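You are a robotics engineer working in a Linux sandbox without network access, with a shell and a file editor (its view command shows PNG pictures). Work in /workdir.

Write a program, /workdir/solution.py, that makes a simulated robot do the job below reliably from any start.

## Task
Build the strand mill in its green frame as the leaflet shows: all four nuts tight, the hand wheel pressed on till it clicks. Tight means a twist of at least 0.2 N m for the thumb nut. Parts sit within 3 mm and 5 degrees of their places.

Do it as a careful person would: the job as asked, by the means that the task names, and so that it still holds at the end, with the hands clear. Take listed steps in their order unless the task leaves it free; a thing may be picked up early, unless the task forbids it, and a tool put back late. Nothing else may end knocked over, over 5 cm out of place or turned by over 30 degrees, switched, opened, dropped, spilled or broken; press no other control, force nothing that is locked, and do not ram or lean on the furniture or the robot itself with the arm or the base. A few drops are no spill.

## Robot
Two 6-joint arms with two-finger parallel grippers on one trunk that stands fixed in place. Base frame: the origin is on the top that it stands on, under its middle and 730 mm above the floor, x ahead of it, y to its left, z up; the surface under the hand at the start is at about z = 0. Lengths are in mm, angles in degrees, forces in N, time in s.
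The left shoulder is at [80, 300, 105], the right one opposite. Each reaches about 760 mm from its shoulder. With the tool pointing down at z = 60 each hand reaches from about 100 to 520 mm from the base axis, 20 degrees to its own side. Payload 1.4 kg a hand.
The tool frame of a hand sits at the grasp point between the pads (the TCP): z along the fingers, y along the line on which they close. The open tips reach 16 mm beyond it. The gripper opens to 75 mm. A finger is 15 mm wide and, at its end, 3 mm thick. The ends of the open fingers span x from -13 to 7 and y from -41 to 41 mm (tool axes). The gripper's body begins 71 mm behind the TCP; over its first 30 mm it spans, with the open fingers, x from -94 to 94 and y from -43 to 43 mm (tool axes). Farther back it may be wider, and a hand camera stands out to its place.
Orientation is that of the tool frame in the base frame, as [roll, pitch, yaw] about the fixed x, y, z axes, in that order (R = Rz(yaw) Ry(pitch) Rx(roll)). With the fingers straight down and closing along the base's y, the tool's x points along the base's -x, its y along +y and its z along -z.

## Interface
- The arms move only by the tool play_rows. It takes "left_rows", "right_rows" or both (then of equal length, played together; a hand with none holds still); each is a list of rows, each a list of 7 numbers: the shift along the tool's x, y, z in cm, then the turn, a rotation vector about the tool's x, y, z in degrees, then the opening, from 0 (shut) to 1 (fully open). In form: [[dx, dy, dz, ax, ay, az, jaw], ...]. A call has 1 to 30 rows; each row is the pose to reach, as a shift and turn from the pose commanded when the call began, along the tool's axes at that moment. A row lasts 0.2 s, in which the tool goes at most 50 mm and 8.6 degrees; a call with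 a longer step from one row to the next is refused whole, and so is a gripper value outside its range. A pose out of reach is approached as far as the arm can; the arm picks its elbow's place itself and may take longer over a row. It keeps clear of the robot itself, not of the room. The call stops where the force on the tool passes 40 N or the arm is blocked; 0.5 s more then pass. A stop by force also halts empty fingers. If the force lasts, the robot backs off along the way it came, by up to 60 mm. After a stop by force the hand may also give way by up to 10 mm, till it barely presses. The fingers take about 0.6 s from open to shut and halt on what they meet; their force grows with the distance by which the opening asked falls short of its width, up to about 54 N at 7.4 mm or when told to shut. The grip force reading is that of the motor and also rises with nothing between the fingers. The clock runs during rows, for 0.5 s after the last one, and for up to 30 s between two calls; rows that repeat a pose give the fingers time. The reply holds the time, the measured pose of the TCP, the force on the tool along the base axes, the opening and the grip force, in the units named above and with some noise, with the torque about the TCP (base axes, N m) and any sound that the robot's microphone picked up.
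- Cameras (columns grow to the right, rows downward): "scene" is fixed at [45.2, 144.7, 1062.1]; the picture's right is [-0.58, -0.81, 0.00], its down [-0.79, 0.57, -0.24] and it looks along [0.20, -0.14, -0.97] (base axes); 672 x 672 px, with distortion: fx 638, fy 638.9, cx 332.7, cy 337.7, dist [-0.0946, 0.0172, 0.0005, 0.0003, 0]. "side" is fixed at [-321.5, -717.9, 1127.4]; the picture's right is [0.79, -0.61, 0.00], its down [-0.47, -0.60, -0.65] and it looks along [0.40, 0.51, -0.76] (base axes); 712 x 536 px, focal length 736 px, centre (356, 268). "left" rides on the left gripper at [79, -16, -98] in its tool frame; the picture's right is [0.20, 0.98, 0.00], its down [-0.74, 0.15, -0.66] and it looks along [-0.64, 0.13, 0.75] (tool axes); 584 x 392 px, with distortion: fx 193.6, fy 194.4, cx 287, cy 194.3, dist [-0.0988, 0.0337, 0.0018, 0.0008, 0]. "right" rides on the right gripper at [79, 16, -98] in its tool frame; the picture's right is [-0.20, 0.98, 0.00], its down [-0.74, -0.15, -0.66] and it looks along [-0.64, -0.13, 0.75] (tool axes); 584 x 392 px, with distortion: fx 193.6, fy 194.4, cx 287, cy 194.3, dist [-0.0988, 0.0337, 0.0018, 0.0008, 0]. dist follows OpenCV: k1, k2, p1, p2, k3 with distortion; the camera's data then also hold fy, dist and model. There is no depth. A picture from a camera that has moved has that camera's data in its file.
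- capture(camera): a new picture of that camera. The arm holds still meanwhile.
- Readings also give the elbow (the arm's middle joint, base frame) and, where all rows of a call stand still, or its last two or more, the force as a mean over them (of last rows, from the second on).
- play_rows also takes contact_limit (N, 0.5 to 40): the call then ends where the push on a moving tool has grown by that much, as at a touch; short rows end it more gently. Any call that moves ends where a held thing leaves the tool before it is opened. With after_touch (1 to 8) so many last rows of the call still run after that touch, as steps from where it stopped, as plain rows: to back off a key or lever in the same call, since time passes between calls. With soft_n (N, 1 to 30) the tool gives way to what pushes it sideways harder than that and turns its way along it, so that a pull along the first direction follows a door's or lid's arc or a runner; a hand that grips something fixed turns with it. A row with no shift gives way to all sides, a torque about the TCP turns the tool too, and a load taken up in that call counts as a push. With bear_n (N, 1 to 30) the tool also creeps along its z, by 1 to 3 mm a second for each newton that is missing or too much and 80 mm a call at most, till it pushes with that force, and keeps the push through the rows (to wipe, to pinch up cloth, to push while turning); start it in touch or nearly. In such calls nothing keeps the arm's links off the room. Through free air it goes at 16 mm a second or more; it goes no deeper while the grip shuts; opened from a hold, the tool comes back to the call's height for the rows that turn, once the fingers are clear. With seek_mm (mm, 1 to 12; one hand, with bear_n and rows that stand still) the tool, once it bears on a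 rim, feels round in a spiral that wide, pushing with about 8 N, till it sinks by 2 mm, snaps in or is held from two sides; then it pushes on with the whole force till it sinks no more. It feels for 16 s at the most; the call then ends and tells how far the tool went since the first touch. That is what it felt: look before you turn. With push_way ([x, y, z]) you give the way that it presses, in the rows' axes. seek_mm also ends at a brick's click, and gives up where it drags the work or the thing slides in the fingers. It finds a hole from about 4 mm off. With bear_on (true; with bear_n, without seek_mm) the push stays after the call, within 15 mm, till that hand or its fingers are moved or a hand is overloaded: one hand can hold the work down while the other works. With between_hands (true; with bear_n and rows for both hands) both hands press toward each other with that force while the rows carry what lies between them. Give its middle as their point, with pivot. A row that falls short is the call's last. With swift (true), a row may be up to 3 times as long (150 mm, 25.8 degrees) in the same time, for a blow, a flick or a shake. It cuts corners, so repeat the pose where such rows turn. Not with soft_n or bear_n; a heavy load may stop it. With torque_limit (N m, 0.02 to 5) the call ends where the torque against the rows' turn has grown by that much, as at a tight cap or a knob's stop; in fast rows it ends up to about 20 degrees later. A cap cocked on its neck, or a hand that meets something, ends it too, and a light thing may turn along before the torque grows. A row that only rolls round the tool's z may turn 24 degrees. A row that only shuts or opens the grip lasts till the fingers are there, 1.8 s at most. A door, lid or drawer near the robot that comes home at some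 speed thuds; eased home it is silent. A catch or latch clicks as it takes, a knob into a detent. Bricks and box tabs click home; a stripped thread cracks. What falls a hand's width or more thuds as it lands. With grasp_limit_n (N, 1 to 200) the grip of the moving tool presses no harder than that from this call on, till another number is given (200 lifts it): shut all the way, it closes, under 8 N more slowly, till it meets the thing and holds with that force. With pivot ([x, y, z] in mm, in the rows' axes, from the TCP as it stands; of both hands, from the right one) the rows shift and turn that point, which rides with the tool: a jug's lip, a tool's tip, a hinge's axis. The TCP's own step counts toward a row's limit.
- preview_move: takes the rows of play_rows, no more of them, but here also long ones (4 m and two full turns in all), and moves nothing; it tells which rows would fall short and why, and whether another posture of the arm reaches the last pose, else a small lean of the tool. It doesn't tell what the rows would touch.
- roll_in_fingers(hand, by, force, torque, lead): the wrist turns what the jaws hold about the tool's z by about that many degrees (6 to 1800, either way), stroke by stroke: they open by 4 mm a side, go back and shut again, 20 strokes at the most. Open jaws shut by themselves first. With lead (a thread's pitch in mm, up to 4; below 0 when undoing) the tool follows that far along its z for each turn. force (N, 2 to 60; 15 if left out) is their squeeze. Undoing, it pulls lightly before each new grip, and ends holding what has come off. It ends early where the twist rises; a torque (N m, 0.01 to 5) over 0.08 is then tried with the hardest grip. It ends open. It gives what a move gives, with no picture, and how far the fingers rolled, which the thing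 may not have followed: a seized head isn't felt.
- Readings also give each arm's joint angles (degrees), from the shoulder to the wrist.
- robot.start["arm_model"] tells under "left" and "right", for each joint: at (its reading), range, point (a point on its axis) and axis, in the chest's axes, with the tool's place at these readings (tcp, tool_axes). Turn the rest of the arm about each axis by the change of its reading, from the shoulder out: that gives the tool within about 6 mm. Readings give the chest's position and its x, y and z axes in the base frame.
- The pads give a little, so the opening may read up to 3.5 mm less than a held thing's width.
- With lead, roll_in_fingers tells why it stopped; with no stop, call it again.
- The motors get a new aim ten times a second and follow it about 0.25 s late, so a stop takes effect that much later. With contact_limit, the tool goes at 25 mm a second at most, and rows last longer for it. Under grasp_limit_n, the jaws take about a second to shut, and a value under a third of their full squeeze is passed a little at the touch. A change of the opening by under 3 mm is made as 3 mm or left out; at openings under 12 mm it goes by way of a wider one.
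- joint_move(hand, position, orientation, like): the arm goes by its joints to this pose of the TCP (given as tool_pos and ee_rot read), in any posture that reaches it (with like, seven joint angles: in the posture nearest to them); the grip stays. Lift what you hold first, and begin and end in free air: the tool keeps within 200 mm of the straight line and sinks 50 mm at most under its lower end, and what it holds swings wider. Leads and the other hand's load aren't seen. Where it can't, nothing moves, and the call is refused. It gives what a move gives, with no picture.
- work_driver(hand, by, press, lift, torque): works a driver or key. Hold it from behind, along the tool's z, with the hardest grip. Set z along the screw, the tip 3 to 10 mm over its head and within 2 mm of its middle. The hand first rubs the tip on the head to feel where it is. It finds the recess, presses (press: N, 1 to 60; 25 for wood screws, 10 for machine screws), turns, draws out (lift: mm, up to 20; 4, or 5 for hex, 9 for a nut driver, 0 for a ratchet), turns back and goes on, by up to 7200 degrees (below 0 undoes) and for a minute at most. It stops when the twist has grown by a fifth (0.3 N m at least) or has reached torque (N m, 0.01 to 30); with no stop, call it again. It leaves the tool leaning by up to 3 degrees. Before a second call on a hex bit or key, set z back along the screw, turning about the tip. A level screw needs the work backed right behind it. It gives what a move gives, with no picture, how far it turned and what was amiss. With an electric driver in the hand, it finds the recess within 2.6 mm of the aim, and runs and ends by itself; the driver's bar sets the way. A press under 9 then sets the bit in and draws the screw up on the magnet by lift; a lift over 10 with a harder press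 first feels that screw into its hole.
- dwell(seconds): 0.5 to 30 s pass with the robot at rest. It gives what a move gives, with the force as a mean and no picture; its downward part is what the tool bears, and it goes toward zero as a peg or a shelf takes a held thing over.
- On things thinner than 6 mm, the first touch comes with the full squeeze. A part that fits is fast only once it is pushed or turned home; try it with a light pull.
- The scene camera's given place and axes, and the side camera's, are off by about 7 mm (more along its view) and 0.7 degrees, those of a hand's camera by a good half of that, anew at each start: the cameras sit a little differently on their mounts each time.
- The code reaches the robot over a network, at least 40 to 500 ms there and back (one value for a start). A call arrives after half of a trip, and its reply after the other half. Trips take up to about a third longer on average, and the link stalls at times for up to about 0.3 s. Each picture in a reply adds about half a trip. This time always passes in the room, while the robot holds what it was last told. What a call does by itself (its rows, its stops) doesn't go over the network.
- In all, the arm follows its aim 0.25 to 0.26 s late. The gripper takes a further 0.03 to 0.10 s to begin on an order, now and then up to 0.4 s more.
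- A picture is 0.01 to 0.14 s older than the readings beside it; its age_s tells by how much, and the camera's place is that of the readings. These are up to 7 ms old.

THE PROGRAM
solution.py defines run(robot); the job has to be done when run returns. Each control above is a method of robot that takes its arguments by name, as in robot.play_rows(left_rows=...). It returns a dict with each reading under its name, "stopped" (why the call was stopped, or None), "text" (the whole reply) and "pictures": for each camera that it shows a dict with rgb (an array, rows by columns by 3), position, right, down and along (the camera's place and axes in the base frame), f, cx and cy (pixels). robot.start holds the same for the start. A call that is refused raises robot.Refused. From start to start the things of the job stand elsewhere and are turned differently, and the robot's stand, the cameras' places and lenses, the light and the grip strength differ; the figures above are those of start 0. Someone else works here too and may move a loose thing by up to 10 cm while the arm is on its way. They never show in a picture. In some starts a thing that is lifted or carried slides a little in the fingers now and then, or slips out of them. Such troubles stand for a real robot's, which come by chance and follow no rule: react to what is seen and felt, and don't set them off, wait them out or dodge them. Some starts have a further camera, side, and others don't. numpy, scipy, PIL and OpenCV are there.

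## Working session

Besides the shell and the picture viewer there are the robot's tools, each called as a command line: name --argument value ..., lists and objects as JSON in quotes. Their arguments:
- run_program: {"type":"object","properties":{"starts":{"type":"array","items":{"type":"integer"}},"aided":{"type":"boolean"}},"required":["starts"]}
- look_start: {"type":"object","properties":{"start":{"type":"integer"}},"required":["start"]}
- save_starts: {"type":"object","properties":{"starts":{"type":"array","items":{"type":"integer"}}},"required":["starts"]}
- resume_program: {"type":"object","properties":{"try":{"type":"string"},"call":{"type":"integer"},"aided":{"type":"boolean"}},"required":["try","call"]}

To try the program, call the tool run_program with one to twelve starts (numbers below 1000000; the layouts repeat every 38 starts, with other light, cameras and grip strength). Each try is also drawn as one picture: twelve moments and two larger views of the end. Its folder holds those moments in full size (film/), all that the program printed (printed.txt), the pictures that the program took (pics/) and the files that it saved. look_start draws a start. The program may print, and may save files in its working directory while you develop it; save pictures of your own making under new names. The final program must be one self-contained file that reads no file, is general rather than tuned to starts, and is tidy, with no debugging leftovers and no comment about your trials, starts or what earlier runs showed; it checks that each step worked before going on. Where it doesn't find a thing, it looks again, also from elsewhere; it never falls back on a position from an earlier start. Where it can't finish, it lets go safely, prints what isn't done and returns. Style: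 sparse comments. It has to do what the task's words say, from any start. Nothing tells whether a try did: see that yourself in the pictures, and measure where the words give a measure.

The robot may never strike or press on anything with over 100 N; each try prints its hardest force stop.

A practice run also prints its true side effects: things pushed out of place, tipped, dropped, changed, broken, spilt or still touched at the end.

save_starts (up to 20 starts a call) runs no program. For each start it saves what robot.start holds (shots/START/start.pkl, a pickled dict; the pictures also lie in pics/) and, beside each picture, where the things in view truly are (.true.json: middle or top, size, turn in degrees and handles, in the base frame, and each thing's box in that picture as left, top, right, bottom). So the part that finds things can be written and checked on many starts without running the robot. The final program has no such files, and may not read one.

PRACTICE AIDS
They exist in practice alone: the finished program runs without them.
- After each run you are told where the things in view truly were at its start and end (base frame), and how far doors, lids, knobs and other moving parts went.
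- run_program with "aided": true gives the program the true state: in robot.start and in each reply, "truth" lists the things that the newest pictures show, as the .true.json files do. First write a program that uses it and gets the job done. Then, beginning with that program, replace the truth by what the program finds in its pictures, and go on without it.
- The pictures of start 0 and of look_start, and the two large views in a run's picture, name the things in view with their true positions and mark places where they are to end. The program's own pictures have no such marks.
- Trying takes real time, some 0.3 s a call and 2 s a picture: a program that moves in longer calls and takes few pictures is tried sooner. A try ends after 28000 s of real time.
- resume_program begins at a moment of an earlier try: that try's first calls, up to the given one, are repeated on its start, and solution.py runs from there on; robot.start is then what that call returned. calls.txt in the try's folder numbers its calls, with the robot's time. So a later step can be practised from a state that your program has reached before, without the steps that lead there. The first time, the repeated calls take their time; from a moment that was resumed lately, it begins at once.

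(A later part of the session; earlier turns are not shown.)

```bash
cd /workdir/dev && cat plan.py
```

```text
# ---------------------------------------------------------------- choosing how to take a part

LIFT = 32.0
SKEWS = twist(np.array([(0, 0, 0, a, b, c) for a, b in ((0, 0), (11, 0), (-11, 0), (0, 11), (0, -11)) for c in (0, 15, -15)], float))
RAKES = np.array([pose(R=rot(EY * ahead) @ rot(EX * aside) @ rot(EZ * spin) @ DOWN)
                  for ahead in range(-45, 46, 15) for aside in range(-30, 31, 15) for spin in (0, 180)])
TILTS = np.array([[pose(R=rot(way * angle)) for way in (EX, -EX, EY, -EY)] for angle in range(0, 61, 6)])


class Seat:
    """Where a part belongs. Distances count back against the way in: where the part meets the seat's mouth, where it
    is clear of the frame, from where it may slide in alone, and where it stops till it is turned or pressed."""

    def __init__(self, name, kind, T, mouth, clear, fall=0.0, stop=0.0, way=-EZ):
        self.name, self.kind, self.T, self.way = name, kind, T, way
        self.mouth, self.clear, self.fall, self.stop = mouth, clear, fall, stop
        self.part, self.done = None, False

    def out(self, T, distance):
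        return shifted(T, -self.way * distance)


def seats():
    """The leaflet's steps in order, each a list of places to fill."""
    towers = (("left", TOWER_Y), ("right", -TOWER_Y))
    return [
        [Seat(f"lower {n} brass block", BRASS, pose((0, y, 58.3)), 83, 99, 24) for n, y in towers],
        [Seat("steel roller", STEEL, pose((0, 0, 71)), 15, 86, 6)],
        [Seat(f"{n} spacer block", SPACER, pose((0, y, 86.8)), 57, 73, 12) for n, y in towers],
        [Seat("red roller", RED, pose((0, 0, 102)), 15, 56, 3)],
        [Seat(f"upper {n} brass block", BRASS, pose((0, y, 115.3), rot(OVER)), 26, 42, 9) for n, y in towers],
        [Seat(f"{n} clamp bar", BAR, pose((0, y, 132.3)), 19, 33, 6) for n, y in towers],
        [Seat(f"{m} {n} thumb nut", NUT, pose((x, y, 144.3)), 11, 27, stop=5.7)
         for m, x in (("back", STUD_X), ("front", -STUD_X)) for n, y in towers],
        [Seat("hand wheel", WHEEL, pose((0, SHAFT_END - 9.5, 71), rot((90, 0, 0))), 15, 31, stop=2, way=EY)],
        [Seat("strand guide", GUIDE, pose((POCKET_X, 0, 57)), 16, 31, 6)]]


def tightness(room):
    return np.where(room > 1.2, np.maximum(8 - room, 0) ** 2 / 7, np.inf)


def opening(width, play=16):
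    return np.minimum(75.0, width + play)


def skewed(T):
    """Poses that the fingers may take a part to be in, as it will give way to them."""
    return pose(T[:3, 3]) @ SKEWS @ pose(R=T[:3, :3])


def tipped(kind, place, rest):
    """Poses on the table from which a part falls into a rest."""
    poses = place @ TILTS @ rest
    poses[..., 2, 3] -= carry(poses, kind.corners)[..., 2].min(-1)
    heights = poses[..., 2, :] @ (*kind.solids[0].points.mean(0), 1)
    rising = np.minimum.accumulate(np.diff(heights, axis=0)) > 0
    return np.vstack([poses[0, :1]] + [poses[k][rising[k + 1]] for k in (3, 8)])


def rakes(part, bearing, gap):
    """Poses of the hand, fingertips just over the table, from which it pushes a part that way, and their overhang."""
    place = flat(*part.T[:2, 3], 0, bearing)
    corners = carry(inv(place) @ part.T, part.kind.corners)
    tips = carry(RAKES, np.vstack([hull(FINGERS[side]).wires[True] + EY * side * gap / 2 for side in (-1, 1)]))
    top = corners[:, 2].max()
    heights = tips[..., 2] - tips[..., 2].min(1, keepdims=True) + np.clip(0.3 * top, 2.5, 8)
    high, low = (np.where(heights < z, tips[..., 0], -np.inf).max(1) for z in (top + 2, 4 + 0.3 * top))
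    tools = RAKES.copy()
    tools[:, :3, 3] = np.c_[corners[:, 0].min() - 6 - high, (TIP - PAD) * -RAKES[:, 1, 2], (heights - tips[..., 2])[:, 0]]
    return place @ tools, high - low


class Ends:
    """The grasps of a part at one end of a move: costs by posture at once, and by room as they are asked for.
    Where the part may have several poses, the others cost so much for each degree from the first."""

    def __init__(self, arm, room, kind, poses, seat=None, held=False, among=True, price=1.0):
        self.arm, self.room, self.kind, self.seat = arm, room, kind, seat
        self.grasps, self.widths, self.extra = (inv(arm.grip)[None], [arm.width], 0) if held else (
            kind.grasps, kind.widths, kind.costs)
        poses = np.reshape(poses, (-1, 4, 4))
        self.T, self.same, self.poses = poses[0], np.tile(kind.same, (len(poses), 1, 1)), product(poses, kind.same)
        self.tools = self.poses[:, None] @ self.grasps
        self.costs = np.full(self.tools.shape[:2], np.inf)
        self.checked, self.falls = np.zeros(self.costs.shape, bool), np.zeros(self.costs.shape)
        usable = (self.tools[..., 2, 2] < -0.2) & among
        if usable.any():
            self.costs[usable] = self.posture_costs(self.tools[usable], (usable * self.widths)[usable])
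            self.costs += np.repeat(price * norm(rotvec(inv(poses[0]) @ poses), axis=1), len(kind.same))[:, None]

    def posture_costs(self, tools, widths):
        arm, seat = self.arm, self.seat
        costs = (np.degrees(np.arccos(np.minimum(-tools[:, 2, 2], 1))) / 28) ** 2
        if seat and seat.kind is WHEEL:
            wrist = levers(arm.solve(tools, rough=True), seat.way @ arm.foot[:3, :3])[:, 3:]
            costs = costs / 4 + (norm(wrist, axis=1) / 0.06) ** 2
        cramp = arm.own_room(arm.solve(tools, rough=True), opening(widths, self.room.play))
        costs += 8 * ramp(tools[:, 2, 0], 0.1, 0.7) + np.where(cramp > 1, 20 * ramp(cramp, 25, 1), np.inf) + arm.qualms(tools)
        way, marks = (seat.way, (0, seat.mouth + 4, seat.clear)) if seat else (-EZ, (0, LIFT))
        return costs + np.max([posture_cost(arm.solve(shifted(tools, -way * d), rough=True)) for d in marks], 0)

    def check(self, k, g):
        T, width, seat = self.tools[k, g], self.widths[g], self.seat
        self.checked[k, g] = True
        if not seat:
            tools = np.array([shifted(T, EZ * z) for z in (1.5, 15, LIFT)])
            gap = opening(width, 0.75 * self.room.play)
            self.costs[k, g] += tightness(self.room.clearance(self.arm, tools, gap, enough=1.2).min())
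            self.costs[k, g] += 20 * ramp(self.room.distance(SIGHT_LINE, tools).min(), 4, -1)
            return
        heights = np.r_[np.arange(0, seat.fall + 1, 3), np.linspace(seat.fall, seat.clear, 5)[1:]]
        tools = np.array([seat.out(T, d) for d in heights])
        enough = np.where(heights >= seat.fall, 1.2, -np.inf)
        rooms = np.minimum.accumulate(self.room.clearance(self.arm, tools, width + 6, enough=enough)[::-1])[::-1]
        costs = (tightness(rooms) + heights / 3)[heights <= seat.fall]
        self.costs[k, g] += costs.min()
        self.falls[k, g] = heights[costs.argmin()]


class Move:
    """The cheapest grasp that suits both ends. grasp is the hand's pose in the part, T the part's at the far end,
    and rest the part's once it is let go."""

    def __init__(self, part=None, pick=None, put=None, budget=np.inf):
        self.cost, self.part = np.inf, part
        ends = [end for end in (put, pick) if end]
        while ends:
            total = sum(end.costs.min(0) for end in ends) + put.extra
            g = total.argmin()
            if not total[g] < budget:
                break
            ways = [end.costs[:, g].argmin() for end in ends]
            unchecked = [(end, k) for end, k in zip(ends, ways) if not end.checked[k, g]]
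            if unchecked:
                unchecked[0][0].check(unchecked[0][1], g)
                continue
            same = pick.same[ways[1]] if pick else np.eye(4)
            self.cost, self.arm, self.seat, self.width = total[g], put.arm, put.seat, put.widths[g]
            self.grip, self.T, self.fall = inv(same @ put.grasps[g]), put.poses[ways[0]] @ inv(same), put.falls[ways[0], g]
            self.rest = put.T @ put.same[ways[0]] @ inv(same)
            if pick:
                self.grasp, self.gap = inv(part.T) @ pick.tools[ways[1], g], opening(self.width, pick.room.play)
            break

    def __lt__(self, other):
        return self.cost < other.cost


class Planner(Bench):
    def stations(self, part, arms, count=4):
        """Free places on the table that suit these arms."""
        spots = carry(self.arms[0].origin @ inv(self.arms[0].base), np.mgrid[130:431:25, -400:401:25, 12:13].reshape(3, -1).T)
        items = [(FRAME, np.eye(4))] + self.things([part]) + self.robot_items(parked=True)
        items += [(LEAFLET, self.leaflet)] * (self.leaflet is not None)
        free = np.min([hull(solids).distance(carry(inv(T), spots)[:, None], 200) for solids, T in items], 0)
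        free -= min(45, norm(part.kind.corners, axis=1).max())
        cost = np.where(free > 14, (np.maximum(70 - free, 0) / 25) ** 2, np.inf) + 6 * ramp(norm(spots, axis=1), 190, 110)
        cost += sum(((norm(spots[:, :2] - arm.foot[:2, 3], axis=1) - 290) / 70) ** 2 for arm in arms)
        chosen = []
        for k in np.argsort(cost)[:np.isfinite(cost).sum()]:
            if len(chosen) < count and all(norm(spots[k] - p) > 60 for p in chosen):
                chosen.append(spots[k])
        return chosen

    def direct(self, parts, empty, arms):
        """The best move of one of the parts straight into one of the empty seats."""
        best = Move()
        for part, arm in itertools.product(parts, arms):
            room = self.room(arm, [part])
            pick = None if arm.part else Ends(arm, room, part.kind, part.T)
            for seat in empty:
                best = min(best, Move(part, pick, Ends(arm, room, part.kind, seat.T, seat, not pick), best.cost))
        return best

    def relay(self, part, empty, budget=np.inf, onward=True, skew=False):
        """The best move to a place on the table from which the part can go on to a seat, or else lies a better way up."""
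        kind, best = part.kind, Move()
        rooms = {arm: self.room(arm, [part]) for arm in self.arms}
        picks = {arm: None for arm in self.arms if arm.part} or {
            arm: Ends(arm, rooms[arm], kind, skewed(part.T) if skew else part.T) for arm in self.arms}
        puts = {arm: [Ends(arm, rooms[arm], kind, seat.T, seat) for seat in empty] for arm in self.arms if onward}
        pairs = itertools.product(picks, self.arms) if onward else zip(picks, picks)
        routes = [(first, second, spot) for first, second in pairs for spot in self.stations(part, {first, second})]
        wanted = empty[0].T if kind is BRASS and empty else kind.rests[0]
        extras = [kind.turnover(rest, part.T if onward or not empty else wanted) / 4
                  + 25 * part.shifts * (kind.turnover(rest, part.T) < 25 and not onward) for rest in kind.rests]
        for extra, rest in sorted(zip(extras, kind.rests), key=lambda pair: pair[0]):
            options = []
            for (first, second, spot), yaw in itertools.product(routes, kind.yaws(rest, 30)):
                pick, poses = picks[first], tipped(kind, flat(*spot[:2], 0, yaw), rest)
                if extra + 6 > min(budget, best.cost) or rooms[first].distance(kind.solids, shifted(poses[:1], EZ * 10), False)[0] < 9:
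                    continue
                taking = pick.costs.min(0) if pick else 0.0
                down = Ends(first, rooms[first], kind, poses if kind.turnover(rest, part.T) > 25 else poses[0],
                            held=not pick, among=np.isfinite(taking), price=0.25)
                bound = (taking + down.costs.min(0) + down.extra).min()
                if bound + extra < min(budget, best.cost):
                    up = Ends(second, rooms[second], kind, poses[0]) if onward else None
                    later = min((up.costs.min(0) + put.costs.min(0) + up.extra).min() for put in puts[second]) if onward else 0
                    options.append((bound + later + extra, later + extra, pick, down, up))
            for bound, later, pick, down, up in sorted(options, key=lambda option: option[0]):
                if not bound < min(budget, best.cost) - 2:
                    break
                move = Move(part, pick, down, min(budget, best.cost) - later)
                move.cost += extra
                if onward and move.cost < np.inf:
                    move.cost += min(Move(part, up, put, min(budget, best.cost) - move.cost) for put in puts[up.arm]).cost
                best = min(best, move)
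        return best

    def nudge(self, part):
        """The best push along the table that brings a hemmed-in part to where it is easy to take:
        cost, arm, the hand's first pose, the part's shift, and the opening."""
        kind, best = part.kind, (np.inf,)
        gap, rooms = min(25.0, kind.widths.min() / 2 + 2), {arm: self.room(arm, [part]) for arm in self.arms}
        for arm, bearing in itertools.product(self.arms, range(0, 360, 15)):
            room, way = rooms[arm], rot(EZ * bearing) @ EX
            if way[0] < -0.1 and carry(inv(arm.foot), part.T[:3, 3])[0] < 120:
                continue
            tools, costs = rakes(part, bearing, gap)
            costs = costs / 3 + (tools[:, 2, 1] / 0.3) ** 2 + (tools[:, 2, 0] / 0.5) ** 2 + arm.qualms(tools)
            worst, need = np.zeros(len(tools)), min(4, room.distance(kind.solids, shifted(part.T, EZ * 5)[None])[0] - 1)
            for length, lift in [(-6, LIFT), (-6, 12)] + [(length, 0) for length in range(-6, 130, 12)]:
                left = np.flatnonzero(costs + worst + length / 8 < best[0])
                place = shifted(part.T, way * max(length, 0))
                if not len(left) or room.distance(kind.solids, shifted(place, EZ * 5)[None])[0] < need:
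                    break
                at = shifted(tools[left], way * (length + 6) + EZ * lift)
                worst[left] = np.maximum(worst[left], posture_cost(arm.solve(at, rough=True)) + 2 * tightness(
                    room.clearance(arm, shifted(at, EZ), gap, fine=False)))
                cost = (costs + worst).min() + length / 8
                if length > 0 and length % 24 == 18 and cost < best[0]:
                    budget = min(25, best[0] - cost)
                    cost += min(Move(part, None, Ends(other, rooms[other], kind, place), budget) for other in self.arms).cost
                    if cost < best[0]:
                        best = cost, arm, tools[(costs + worst).argmin()], way * length, gap
        return best

    def plan(self, parts, empty):
        """The best next move for the empty seats; a block is turned right over only where no other will do."""
        suited = [part for part in parts if part.kind is not BRASS or BRASS.turnover(part.T, empty[0].T) < 135]
        if 0 < len(suited) < len(parts):
            best = self.plan(suited, empty)
            if best.cost < np.inf:
                return best
        best = self.direct(parts, empty, [arm for arm in self.arms if arm.part] or self.arms)
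        for limit, onward, skew in ((24, True, False), (70, True, True), (999, False, True)):
            for part in parts:
                if best.cost > limit:
                    move = self.relay(part, empty, best.cost - 12, onward, skew)
                    move.cost += 12
                    best = min(best, move)
        return best
```

```bash
cd /workdir/dev && sed -n 1,270p job.py
```

```text
# ---------------------------------------------------------------- taking a part and setting it in

TIGHT, NUT_OPENING = 0.2, 38.0


class Handler(Planner):
    def locate(self, arm, part, shot, reach=14):
        """Fits a loose part near where it is thought to be."""
        solids, view = part.kind.solids, inv(shot.T)
        if part.holder:
            self.locate_holder(arm, part.holder, shot, reach)
        others, steel = arm.in_view() + self.around(shot, [part]), part.kind.paint == "steel"
        near, wide = (table_doubt(part.T, *size, loose=6 * part.askew) for size in ((2, 2), (12, 10)))
        tries = [(near, None)] * bool(part.holder or reach <= 5)
        if not part.holder:
            tries += [] if steel else [(wide, cover(shot, solids, view @ part.T, reach)[2])]
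            tries += [(wide, None)]
        for doubt, start in tries:
            before = arm.tool  #D
            fit = arm.sight(shot, solids, part.T, others, (4, 3, 2, 2), doubt, start, 0.17 if steel else 0.3)
            print('  locate %s %.2f a%.2f n%.0f s%.1f' % (part.kind.name, fit.score, fit.agree, fit.count, fit.surprise), fit.good, self.robot.n, untwist(inv(part.T) @ fit.place)[[0, 1, 5]], untwist(inv(before) @ arm.tool))  #D
            NOTE('locate', shot, fit)  #D
            if fit.good:
                part.T = fit.place
                if part.kind is BRASS and abs(part.T[2, 2]) > 0.9:
                    part.ribs += ribs(shot, fit.T)
                    print('  ribs %.1f' % part.ribs, round(part.T[2, 2]))  #D
                    if part.ribs * part.T[2, 2] < -1:
                        say('flipped', self.robot.n)  #D
                        part.T = part.T @ pose(R=rot(OVER))
                return True
        return False

    def locate_holder(self, arm, holder, shot, reach):
        T, parts = self.holders[holder], [p for p in self.parts if p.holder is holder]
        solids = holder.solids + [s for p in parts for s in placed(p.kind.solids, inv(T) @ p.T)]
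        start = cover(shot, solids, inv(shot.T) @ T, reach)[2] if reach > 14 else None
        fit = arm.sight(shot, solids, T, arm.in_view(), (7, 5, 3, 2, 2), table_doubt(T, reach / 4, 1, 0), start, 0.25)
        print('  holder %.2f a%.2f n%.0f s%.1f' % (fit.score, fit.agree, fit.count, fit.surprise), fit.good, untwist(inv(T) @ fit.place)[[0, 1, 5]])  #D
        NOTE('holder', shot, fit)  #D
        if fit.good:
            self.holders[holder] = fit.place
            for part in parts:
                part.T = fit.place @ inv(T) @ part.T

    def recognise(self, part, shots, fits):
        """Makes out what a loose part is and how it lies; fits are those of the earlier shots."""
        shot, point = shots[-1], part.T[:3, 3]
        new = self.make_out(shot, part.kind, point, 22, part.astray, [part])
        if not part.astray and not (new and new[0].score > (0.2 if part.kind.paint == "steel" else 0.5)):
            part.astray = True
            new = self.make_out(shot, part.kind, point, 22, True, [part])
        same = settle_on(shot, part.kind.solids, part.T, (8, 6, 4, 3, 2), self.around(shot, [part]), ASKEW if part.askew else 1.0)
        for fit in new[:4] + [weigh(shot, same, part.kind, 1.1 if part.sure else 0.6)]:
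            fit.tried = {shot: fit}
            fits.append(fit)
        for fit, other in itertools.product(fits, shots):
            if other not in fit.tried:
                again = settle_on(other, fit.kind.solids, fit.place, (4, 3, 2), self.around(other, [part]), ASKEW if fit.askew else 1.0)
                fit.tried[other] = weigh(other, again, fit.kind, fit.odds * (max(fit.kind.apart(fit.place, again.place)) < 12))
        fits.sort(key=lambda fit: -sum(f.merit for f in fit.tried.values()))
        print('  recognise', self.robot.n, [(f.kind.name[:5] + '*' * f.askew, ' '.join('%.2f/%.0f' % (g.score, g.merit) for g in f.tried.values()), '%.1f' % f.place[2, 2]) for f in fits[:3]])  #D
        if not any(plausible(f, True) or f.score > 0.35 for f in fits[0].tried.values()):
            return False
        best = fits[0].tried[shot]
        part.kind, part.T, part.askew = best.kind, best.place, best.askew
        self.parts = [p for p in self.parts if p is part or p.state != "loose" or norm(p.T[:3, 3] - part.T[:3, 3]) > 15]
        return len(shots) > part.astray

    def inspect(self, arm, part):
        """Looks at a part and its neighbours from near by; a part that is not there is forgotten."""
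        shots, fits = [], []
        for shot in self.views(arm, part.T[:3, 3], 190, 3):
            shots.append(shot)
            if (part.holder or self.recognise(part, shots, fits)) and self.locate(arm, part, shot, 25 if part.holder else 4):
                part.seen_by, part.sure = part.seen_by | {arm}, True
                self.lost_at = self.lost_at if self.missing() or not part.astray else None
                return self.review(shot)
        self.forget(part)
        if not part.sure:
            self.mirages.append(part.T[:3, 3])
        for shot in shots:
            self.review(shot)

    def see_grip(self, arm, shot, slid=False):
        """Fits the held part; a free fit is believed only where it is clearly the better one."""
        others, wide = arm.in_view(False) + self.around(shot), (9, 6, 4, 3, 2, 2)

        def fitted(doubt, reaches, turn=0):
            grip = pose(EZ * (TIP - PAD), rot(EY * turn)) @ pose(EZ * (PAD - TIP)) @ arm.grip
            return Fit(shot, [(arm.part.kind.solids, inv(arm.lens) @ grip)] + others, 0, adjoint(inv(grip)) @ np.diag(doubt), reaches)

        fit, moved = fitted((1, 0.2, 1, 0.2, 0.3, 0.2), (3, 2, 2)), fitted((5, 0.3, 5, 0.3, 0.5, 0.3), wide)
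        turned = max((fitted((5, 0.3, 5, 0.6, 6, 0.6), wide, turn) for turn in ((0,) if moved.score > 0.5 else range(-30, 31, 10))),
                     key=lambda f: f.count)
        free = turned if turned.count > 1.12 * moved.count else moved
        print('  grip %.2f n%.0f s%.1f' % (fit.score, fit.count, fit.surprise), self.robot.n, untwist(arm.lens @ fit.T @ inv(arm.grip)), 'free %.2f n%.0f' % (free.score, free.count), untwist(arm.lens @ free.T @ inv(arm.grip)))  #D
        if free.count > 1.3 * fit.count + 5 or slid and free.count > fit.count:
            fit = free
            say('slid', arm.part.kind.name, self.robot.n, untwist(arm.lens @ free.T @ inv(arm.grip)))  #D
        NOTE('grip', shot, fit)  #D
        arm.grip = arm.lens @ fit.T
        return fit.score > 0.25

    def pick(self, move):
        arm, part = move.arm, move.part
        part.seen_by, arm.trying = set(), part.T @ move.grasp
        self.use(arm)
        self.travel(arm, shifted(part.T @ move.grasp, EZ * LIFT), move.gap)
        for height, within, reach in ((LIFT, 0, 14), (20, 1.5, 5), (0, 1.0, 3)):
            if within and norm(arm.reach(shifted(part.T @ move.grasp, EZ * height), within)[:3]) > 4:
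                raise Trouble(f"the {arm.name} hand does not get to the {part.kind.name}")
            seen = self.locate(arm, part, self.hide(arm.look(), arm), reach)
            if height and not seen or (part.T @ move.grasp)[2, 2] > 0:
                raise Trouble(f"the {part.kind.name} does not lie as it did")
        part.ribs = 0.0
        arm.set_jaw(0, 3, grasp_limit_n=200)
        print('  gap', arm.gap, move.width, arm.reply[arm.name + '_finger_force'])  #D
        if not -4.5 < arm.gap - move.width < 2:
            part.astray = not part.holder
            raise Trouble(f"the fingers did not get hold of the {part.kind.name}")
        grip = inv(arm.tool) @ part.T
        across = move.grip[1, :3]
        skew = np.degrees(np.cross(grip[:3, :3] @ across, EY))
        arm.grip = pose((grip[0, 3], move.grip[1, 3], grip[2, 3]), rot(skew) @ grip[:3, :3])
        arm.part, arm.width, arm.trying = part, move.width, None
        part.state, part.holder, part.astray, part.askew = "held", None, False, False
        arm.slide(shifted(arm.tool, EZ * LIFT))
        self.see_grip(arm, arm.look(), norm(skew) > 6)

    def push_aside(self, part, arm, start, shift, gap):
        """Slides a part along the table with the fingertips."""
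        part.seen_by, arm.trying, start = set(), start, shifted(start, -part.T[:3, 3])
        self.use(arm)
        self.travel(arm, shifted(start, part.T[:3, 3] + EZ * LIFT), gap)
        for height in (12, 0):
            self.locate(arm, part, self.hide(arm.look(), arm), 5)
            if norm(arm.reach(shifted(start, part.T[:3, 3] + EZ * height), 1.5)[:3]) > 5:
                raise Trouble(f"the {arm.name} hand does not get behind the {part.kind.name}")
        part.T, part.astray, part.ribs = shifted(part.T, shift), True, 0.0
        end = shifted(start, part.T[:3, 3] + 6 * unit(shift))
        arm.refuge = end[:3, 3] + EZ * LIFT, -EZ
        arm.slide(end, 5)
        say('pushed', part.kind.name, arm.name, shift, untwist(inv(end) @ arm.tool), arm.force, self.robot.n)  #D
        arm.slide(shifted(end, -8 * unit(shift) + EZ * 3))
        arm.slide(shifted(arm.tool, EZ * LIFT))
        arm.trying = None

    def let_go(self, arm, width, state):
        part = arm.part
        arm.set_jaw(min(75, width), 3)
        part.T, part.state, arm.part, arm.trying = arm.tool @ arm.grip, state, None, None

    def set_down(self, move):
        arm, part = move.arm, move.part
        self.travel(arm, shifted(move.T, EZ * LIFT) @ inv(arm.grip))
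        self.see_grip(arm, arm.look())
        arm.reach(shifted(move.T, EZ * 8) @ inv(arm.grip), 1.5)
        for height in range(3, -14, -2):
            arm.slide(shifted(move.T, EZ * height) @ inv(arm.grip), 4)
            if (arm.tool @ arm.grip)[2, 3] - move.T[2, 3] - height > 2.5:
                break
        arm.slide(shifted(move.T, EZ * (height + 1.5)) @ inv(arm.grip), 4)
        say('set down', part.kind.name, move.T[:2, 3], height, self.robot.n)  #D
        self.let_go(arm, arm.width + 4, "loose")
        arm.set_jaw(opening(arm.width))
        part.shifts += 1
        part.T, part.astray = move.rest, part.kind.turnover(move.rest, part.kind.rests[0]) > 5 or not np.allclose(move.T, move.rest)
        arm.slide(shifted(arm.tool, EZ * LIFT))

    def hover(self, move, height, within):
        """Holds the part so far out from its seat, and looks at both, till they are in line."""
        arm, goal = move.arm, move.seat.out(move.T, height)
        for _ in range(4):
            miss = arm.reach(goal @ inv(arm.grip), within)
            shot = self.hide(arm.look(), arm)
            seen = self.sight_frame(arm, shot), self.see_grip(arm, shot)
            if not all(seen): say('unsure over', move.seat.name, seen, self.robot.n)  #D
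            off = untwist(inv(goal) @ arm.tool @ arm.grip)
            print('  hover', height, miss, '->', untwist(pose(-goal[:3, 3]) @ arm.tool @ arm.grip @ inv(goal) @ pose(goal[:3, 3])))  #D
            if np.abs(off).max() < 2.5 * within:
                return
            if norm(off[3:]) > 4 and self.with_grip(move).cost == np.inf:
                raise Trouble(f"the {arm.part.kind.name} has slid too far in the fingers")

    def with_grip(self, move):
        """The rest of a move, given how the part lies in the hand."""
        arm = move.arm
        return Move(move.part, None, Ends(arm, self.room(arm), move.part.kind, move.T, move.seat, True))

    def press(self, arm, seat, T, height, pace=4):
        """Asks for the held part to come so near its seat; gives how far it trails."""
        goal = seat.out(T, height)
        arm.slide(goal @ inv(arm.grip), pace)
        lag = goal[:3, 3] - (arm.tool @ arm.grip)[:3, 3]
        print('  press %.1f' % height, 'lag', lag, 'force', arm.force, self.robot.n)  #D
        return lag

    def feel_in(self, arm, seat, T):
        """Pecks at the seat's mouth, always at the likeliest place left, till the part goes in; gives the seat as felt."""
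        spots = np.mgrid[-5:5.1:0.5, -5:5.1:0.5].reshape(2, -1).T @ (EX, np.cross(seat.way, EX))
        chance, offset, lead = np.exp(-(norm(spots, axis=1) / 2.2) ** 2), np.zeros(3), np.zeros(3)
        for _ in range(18):
            path = []
            for height in seat.mouth - np.arange(-1, 12, 2.5):
                lag = self.press(arm, seat, shifted(T, offset + lead), height)
                behind = lag @ seat.way
                met = offset + lead - lag + seat.way * behind
                if seat.mouth - height - behind > (3.3 if seat.kind is NUT else 6):
                    return shifted(T, met)
                path = [met] if behind < 1.2 else path + [met]
                if behind < 1.2 and height > seat.mouth - 2:
                    lead = np.clip(lead + 0.8 * (offset - met), -3, 3)
                if behind > 2.5 and height < seat.mouth:
                    break
            chance *= 1 - 0.9 * np.exp(-(norm(spots[:, None] - np.array(path), axis=2).min(1) / 1.2) ** 2)
            chance *= 1 - 0.3 * np.exp(-norm(spots - offset, axis=1) ** 2)
            say('peck', seat.name, offset[[0, 1 + (seat.kind is WHEEL)]], met[[0, 1 + (seat.kind is WHEEL)]], '%.1f' % (height + behind - seat.mouth), self.robot.n)  #D
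            offset = spots[chance.argmax()]
            arm.slide(seat.out(shifted(T, offset + lead), seat.mouth + 5) @ inv(arm.grip), 8)
        raise Trouble(f"the {seat.name} does not go in")

    def approach(self, move):
        """Brings the part to its seat and into the mouth; gives the seat as felt."""
        arm, seat = move.arm, move.seat
        arm.trying = move.T @ inv(arm.grip)
        self.travel(arm, seat.out(move.T, seat.clear) @ inv(arm.grip), way=seat.way)
        self.hover(move, seat.clear, 1.5)
        if seat.clear > seat.mouth + 30:
            self.hover(move, seat.clear - 10, 1.0)
        self.hover(move, seat.mouth + 5, 0.7)
        arm.sounds.clear()
        felt = self.feel_in(arm, seat, move.T)
        print(seat.name, arm.name, 'felt', felt[:3, 3] - move.T[:3, 3], self.robot.n)  #D
        return felt

    def leave_in(self, move, width, distance):
        """Lets go of a part in its seat and draws the hand back."""
        arm, seat = move.arm, move.seat
        self.let_go(arm, width, "placed")
        seat.part, move.part.T = move.part, seat.out(move.T, seat.stop)
        arm.slide(seat.out(arm.tool, distance))

    def insert(self, move):
        arm, seat = move.arm, move.seat
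        felt, low = self.approach(move), move.fall or -2
        rocks = [3 * EY, -3 * EY, 3 * EX, -3 * EX]
        for height in np.linspace(seat.mouth - 10, low, max(seat.mouth - 11 - int(low), 0) // 8 + 2)[1:]:
            behind = self.press(arm, seat, felt, height, 8) @ seat.way
            while rocks and behind > 3.5 and height + behind > seat.fall + 6:
                rocked = pose(felt[:3, 3], rot(rocks.pop(0)) @ felt[:3, :3])
                behind = self.press(arm, seat, rocked, height) @ seat.way
                say('rocked', seat.name, len(rocks), '%.0f %.1f' % (height, behind), self.robot.n)  #D
                felt = rocked if behind < 3 else felt
            if behind > 4.5:
                break
        if behind > 3:
            self.press(arm, seat, felt, height + behind - 1)
            if height + behind > seat.fall + 6:
                raise Trouble(f"the {seat.name} jams on its way in")
        self.leave_in(move, arm.width + 6, seat.clear - max(low, 0))
        self.confirm(arm, seat)
        seat.done = True

    def confirm(self, arm, seat):
        """Makes sure, from where the hand is or else from other sides, that the part is where it should be by now."""
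        part = seat.part
        for shot in itertools.chain([self.hide(arm.look(), arm)], self.views(arm, part.T[:3, 3], 190, 2)):
            self.sight_frame(arm, shot)
```

```bash
cd /workdir/dev && sed -n 270,530p job.py
```

```text
            self.sight_frame(arm, shot)
            doubt = adjoint(pose(R=part.T[:3, :3].T)) @ np.diag([*(0.5 + 3 * np.abs(seat.way)), 0.5, 0.5, 0.5])
            scene = [(part.kind.solids, inv(shot.T) @ part.T)] + arm.in_view() + self.around(shot, [part])
            fit = Fit(shot, scene, 0, doubt, (5, 3, 2, 2))
            off = (shot.T @ fit.T)[:3, 3] - part.T[:3, 3]
            print('  check', seat.name, '%.2f a%.2f n%.0f' % (fit.score, fit.agree, fit.count), off, self.robot.n)  #D
            NOTE('check', shot, fit)  #D
            if fit.score > 0.25 and fit.count > 10 and -3 < off @ seat.way < 4 + seat.stop:
                return
            say('doubt', seat.name, '%.2f n%.0f' % (fit.score, fit.count), off, self.robot.n)  #D
        seat.part, part.state, part.astray, part.askew = None, "loose", True, True
        raise Trouble(f"the {seat.name} is not in its place")

    # ------------------------------------------------------------ the nuts

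    def stroke(self, arm, seat):
        """The longest clockwise turn of the hand round a stud, as a row of poses."""
        room, centre = self.room(arm, [seat.part]), seat.T[:3, 3] + EZ * 5
        bearing = np.degrees(np.arctan2(*(centre - arm.foot[:3, 3])[1::-1]))
        options = []
        for forward in range(0, 46, 5):
            tools = np.array([pose(centre, lean(bearing + swing, forward)) @ pose(EZ * (PAD - TIP))
                              for swing in np.arange(120, -121, -7.5)])
            fine = leeway(arm.solve(tools, rough=True)) > 9
            for z in (0, 20):
                fine &= room.clearance(arm, shifted(tools, EZ * z), NUT_OPENING) > 1.5
            for good, run in itertools.groupby(range(len(tools)), fine.__getitem__):
                run = list(run)
                spare = max(0, len(run) - 19) // 2
                if good:
                    options.append((min(len(run), 19) - forward / 8, tools[run[spare:spare + 19]]))
        return max(options, key=lambda option: option[0], default=(0, []))[1]

    def tighten(self, seat):
        """Runs a nut down its stud, stroke by stroke, till the wrist feels well over the twist asked for."""
        arm, tools = max(((arm, self.stroke(arm, seat)) for arm in self.arms),
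                         key=lambda option: len(option[1]) + 6 * (not option[0].is_parked()))
        if len(tools) < 5:
            raise Trouble(f"there is no room to turn the {seat.name}")
        self.use(arm)
        print('stroke', seat.name, arm.name, len(tools), 'lean %.0f' % np.degrees(np.arccos(-tools[0][2, 2])))  #D
        above = shifted(tools[0], EZ * 20)
        self.travel(arm, above, NUT_OPENING)
        self.confirm(arm, seat)
        self.travel(arm, above, NUT_OPENING)
        arm.reach(above, 1.5)
        if norm(arm.reach(tools[0], 1.0)[:3]) > 4:
            raise Trouble(f"the fingers do not get round the {seat.name}")
        idle, twists, snug = [0.0], [0.0], False
        for count in range(9 * 48 // (len(tools) - 1)):
            arm.set_jaw(0, grasp_limit_n=32 if len(twists) < 12 else 200)
            if not 21 < arm.gap < 28:
                raise Trouble(f"the fingers missed the {seat.name}")
            qs, at = arm.solve(shifted(tools, -EZ)) + arm.trim, 0
            if not snug:
                snug = arm.follow(qs, torque_limit=0.2) or arm.torque[2] - np.median(idle) > 0.2
                at = norm(qs - arm.q, axis=1).argmin()
                idle += [arm.torque[2]] * (not snug)
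                print('  stroke', count, at, arm.gap, arm.force, arm.torque, (arm.tool @ pose(EZ * 10))[:3, 3] - seat.T[:3, 3], self.robot.n)  #D
            while snug and at + 1 < len(qs):
                at += 1
                arm.follow(qs[at:at + 1])
                twists.append(arm.torque[2] - np.median(idle))
                print('  twist', at, arm.gap, arm.force, arm.torque, (arm.tool @ pose(EZ * 10))[:3, 3] - seat.T[:3, 3], self.robot.n)  #D
                if min(twists[-2:]) > 1.8 * TIGHT or (np.array(twists) > 1.6 * TIGHT).sum() > 5:
                    print('tight after', count, 'strokes', np.array(twists[-5:]), 'idle %.2f' % np.median(idle), self.robot.n)  #D
                    arm.set_jaw(NUT_OPENING)
                    arm.slide(shifted(arm.tool, EZ * 30))
                    seat.part.T = seat.T
                    self.confirm(arm, seat)
                    seat.done = True
                    return
            snug = snug and (twists[-1] > 0.15 or len(twists) < 4)
            if count == 0:
                self.sight_frame(arm, self.hide(arm.look(), arm))
            arm.set_jaw(NUT_OPENING)
            arm.follow(arm.solve(tools[at::-1]) + arm.trim)
        raise Trouble(f"the {seat.name} does not get tight")

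    def set_nut(self, move):
        felt = self.approach(move)
        for height in (3.5, 5.5):
            self.press(move.arm, move.seat, felt, height)
        self.leave_in(move, NUT_OPENING, 20)

    # ------------------------------------------------------------ the wheel

    def press_on(self, move):
        """Slides the wheel on, then pushes along the shaft, harder and harder, till it clicks."""
        arm, seat = move.arm, move.seat

        def clicked():
            return any("snap" in sound or "click" in sound for sound in arm.sounds)

        felt = self.approach(move)
        for height in range(4, -9, -2):
            if self.press(arm, seat, felt, height) @ seat.way > 2.5 or clicked():
                break
        q = arm.solve(shifted(arm.tool, seat.way))
        for push in np.arange(3, 36, 2.5):
            if clicked() or norm(arm.force) > 35:
                break
            arm.follow([q + arm.trim + levers(q, seat.way @ arm.foot[:3, :3]) * push / STIFFNESS], 6)
            print('  push', push, arm.force, arm.torque, (arm.tool @ arm.grip)[:3, 3] - move.T[:3, 3], arm.sounds, self.robot.n)  #D
        print('wheel', arm.sounds, arm.force, 'push', push, (arm.tool @ arm.grip)[:3, 3] - move.T[:3, 3])  #D
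        arm.follow([arm.q + arm.trim], 6)
        if not clicked():
            raise Trouble("the hand wheel does not click")
        self.leave_in(move, opening(arm.width), seat.clear)
        seat.part.T, seat.done = move.T, True


# ---------------------------------------------------------------- the job

class Job(Handler):
    def __init__(self, robot):
        super().__init__(robot)
        self.steps, self.sought = seats(), None

    def loose(self):
        return [p for p in self.parts if p.state == "loose" and p.kind is self.empty[0].kind]

    def look_for_parts(self):
        kind = self.empty[0].kind
        if self.missing() and self.sought != (self.missing(), kind in self.missing()) or not self.loose():
            self.search(kind)
            self.sought = self.missing(), kind in self.missing()
        if not self.loose():
            self.fallen.add(kind)
            self.mirages, self.lost_at = [], None
            raise Trouble(f"no {kind.name} is to be seen")

    def adopt(self, part):
        """Counts a part that has dropped into its seat as set in."""
        for seat in self.empty:
            T = seat.out(seat.T, seat.stop)
            distance, angle = part.kind.apart(part.T, T)
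            if seat.kind is part.kind is not WHEEL and distance < 4.5 and angle < 12:
                part.T, part.state, seat.part = T, "placed", part
                say('adopted', seat.name, distance, angle)  #D

    def fetch(self):
        """Takes one step toward holding a part for an empty seat; gives the move once it is held."""
        self.look_for_parts()
        for part in self.parts:
            if part.state == "loose" and part.astray and not part.seen_by:
                self.inspect(self.nearest_arm(part.T[:3, 3]), part)
                return self.adopt(part) if part.seen_by else None
        move = self.plan(self.loose(), self.empty)
        seen = [p for p in self.loose() if p.seen_by]
        if seen and move.part not in seen:
            other = self.plan(seen, self.empty)
            move = other if other.cost < move.cost + 6 else move
        for part in self.loose():
            if move.cost > 80 and self.squeeze == 6 and part.seen_by and not part.holder and not part.askew:
                cost, *push = self.nudge(part)
                print('nudge', cost, move.cost)  #D
                if cost + 20 < move.cost:
                    return self.push_aside(part, *push)
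        if move.cost == np.inf:
            self.squeeze = min(self.squeeze + 3, 6)
            for part in self.loose():
                part.seen_by, part.astray = set(), not part.holder
            raise Trouble(f"there is no way to take a {self.empty[0].kind.name}")
        print('plan', move.part.kind.name, move.part.T[:3, 3], move.arm.name, move.seat and move.seat.name, '%.0f' % move.cost, move.fall)  #D
        if move.arm not in move.part.seen_by:
            return self.inspect(move.arm, move.part)
        self.pick(move)
        self.squeeze = 0.0
        return self.with_grip(move)

    def advance(self, step):
        """Does the next thing that a step of the leaflet needs."""
        self.empty = [seat for seat in step if not seat.part]
        for seat in step:
            if seat.part and not seat.done:
                if seat.kind is NUT:
                    return self.tighten(seat)
                self.confirm(self.nearest_arm(seat.T[:3, 3]), seat)
                seat.done = True
                return
        move = None if self.held() else self.fetch()
        if not self.held():
            return
        if move is None:
            move = self.relay(self.held(), self.empty)
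        if move.cost == np.inf:
            move = self.plan([self.held()], self.empty)
        if move.cost == np.inf:
            raise Trouble("there is no way to put down what the hand holds")
        if move.seat:
            {NUT: self.set_nut, WHEEL: self.press_on}.get(move.part.kind, self.insert)(move)
        else:
            self.set_down(move)

    def held(self):
        return next((arm.part for arm in self.arms if arm.part), None)

    def recover(self):
        """Frees the hands after a trouble, and notes what was lost or did not work."""
        for arm in self.arms:
            if arm.part and not arm.holds():
                arm.part.T = arm.tool @ arm.grip
                self.forget(arm.part)
                arm.part = self.sought = None
            elif arm.trying is not None:
                arm.snags.append(arm.trying)
            arm.trying = None
            if not arm.part and arm.jaw == 0 and arm.gap > 2:
                arm.set_jaw(min(75, arm.gap + 12))
            arm.back_out()

    def build(self):
        for step in self.steps:
            troubles, shaken = 0, False
            for _ in range(60):
                if all(seat.done for seat in step):
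                    break
                try:
                    if shaken:
                        self.recover()
                    shaken = False
                    self.advance(step)
                except (Trouble, ValueError, cv2.error) as trouble:
                    say('TROUBLE', self.robot.n, str(trouble)[:90])  #D
                    if not isinstance(trouble, Trouble): say(traceback.format_exc()[-400:])  #D
                    troubles, shaken = troubles + 1, True
                    if troubles > 10:
                        raise trouble
                if not shaken and not self.held():  #D
                    mark(self, 'done')  #D
            else:
                raise Trouble(f"the {step[0].kind.name} takes too many tries")

    def stand_down(self):
        """Puts down what a hand holds and folds the arms away."""
        for _ in range(3):
            with contextlib.suppress(Trouble):
                self.recover()
                if self.held():
                    move = self.relay(self.held(), [], onward=False)
                    if move.cost < np.inf:
                        self.set_down(move)
                return self.use(None)


def run(robot):
    job = Job(robot)
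    try:
        job.survey()
        job.build()
    except Exception as trouble:
        print("Gave up:", trouble)
    job.stand_down()
    undone = [seat.name for step in job.steps for seat in step if not seat.done]
    print("Not done: " + ", ".join(undone) if undone else "The strand mill is built.")
```

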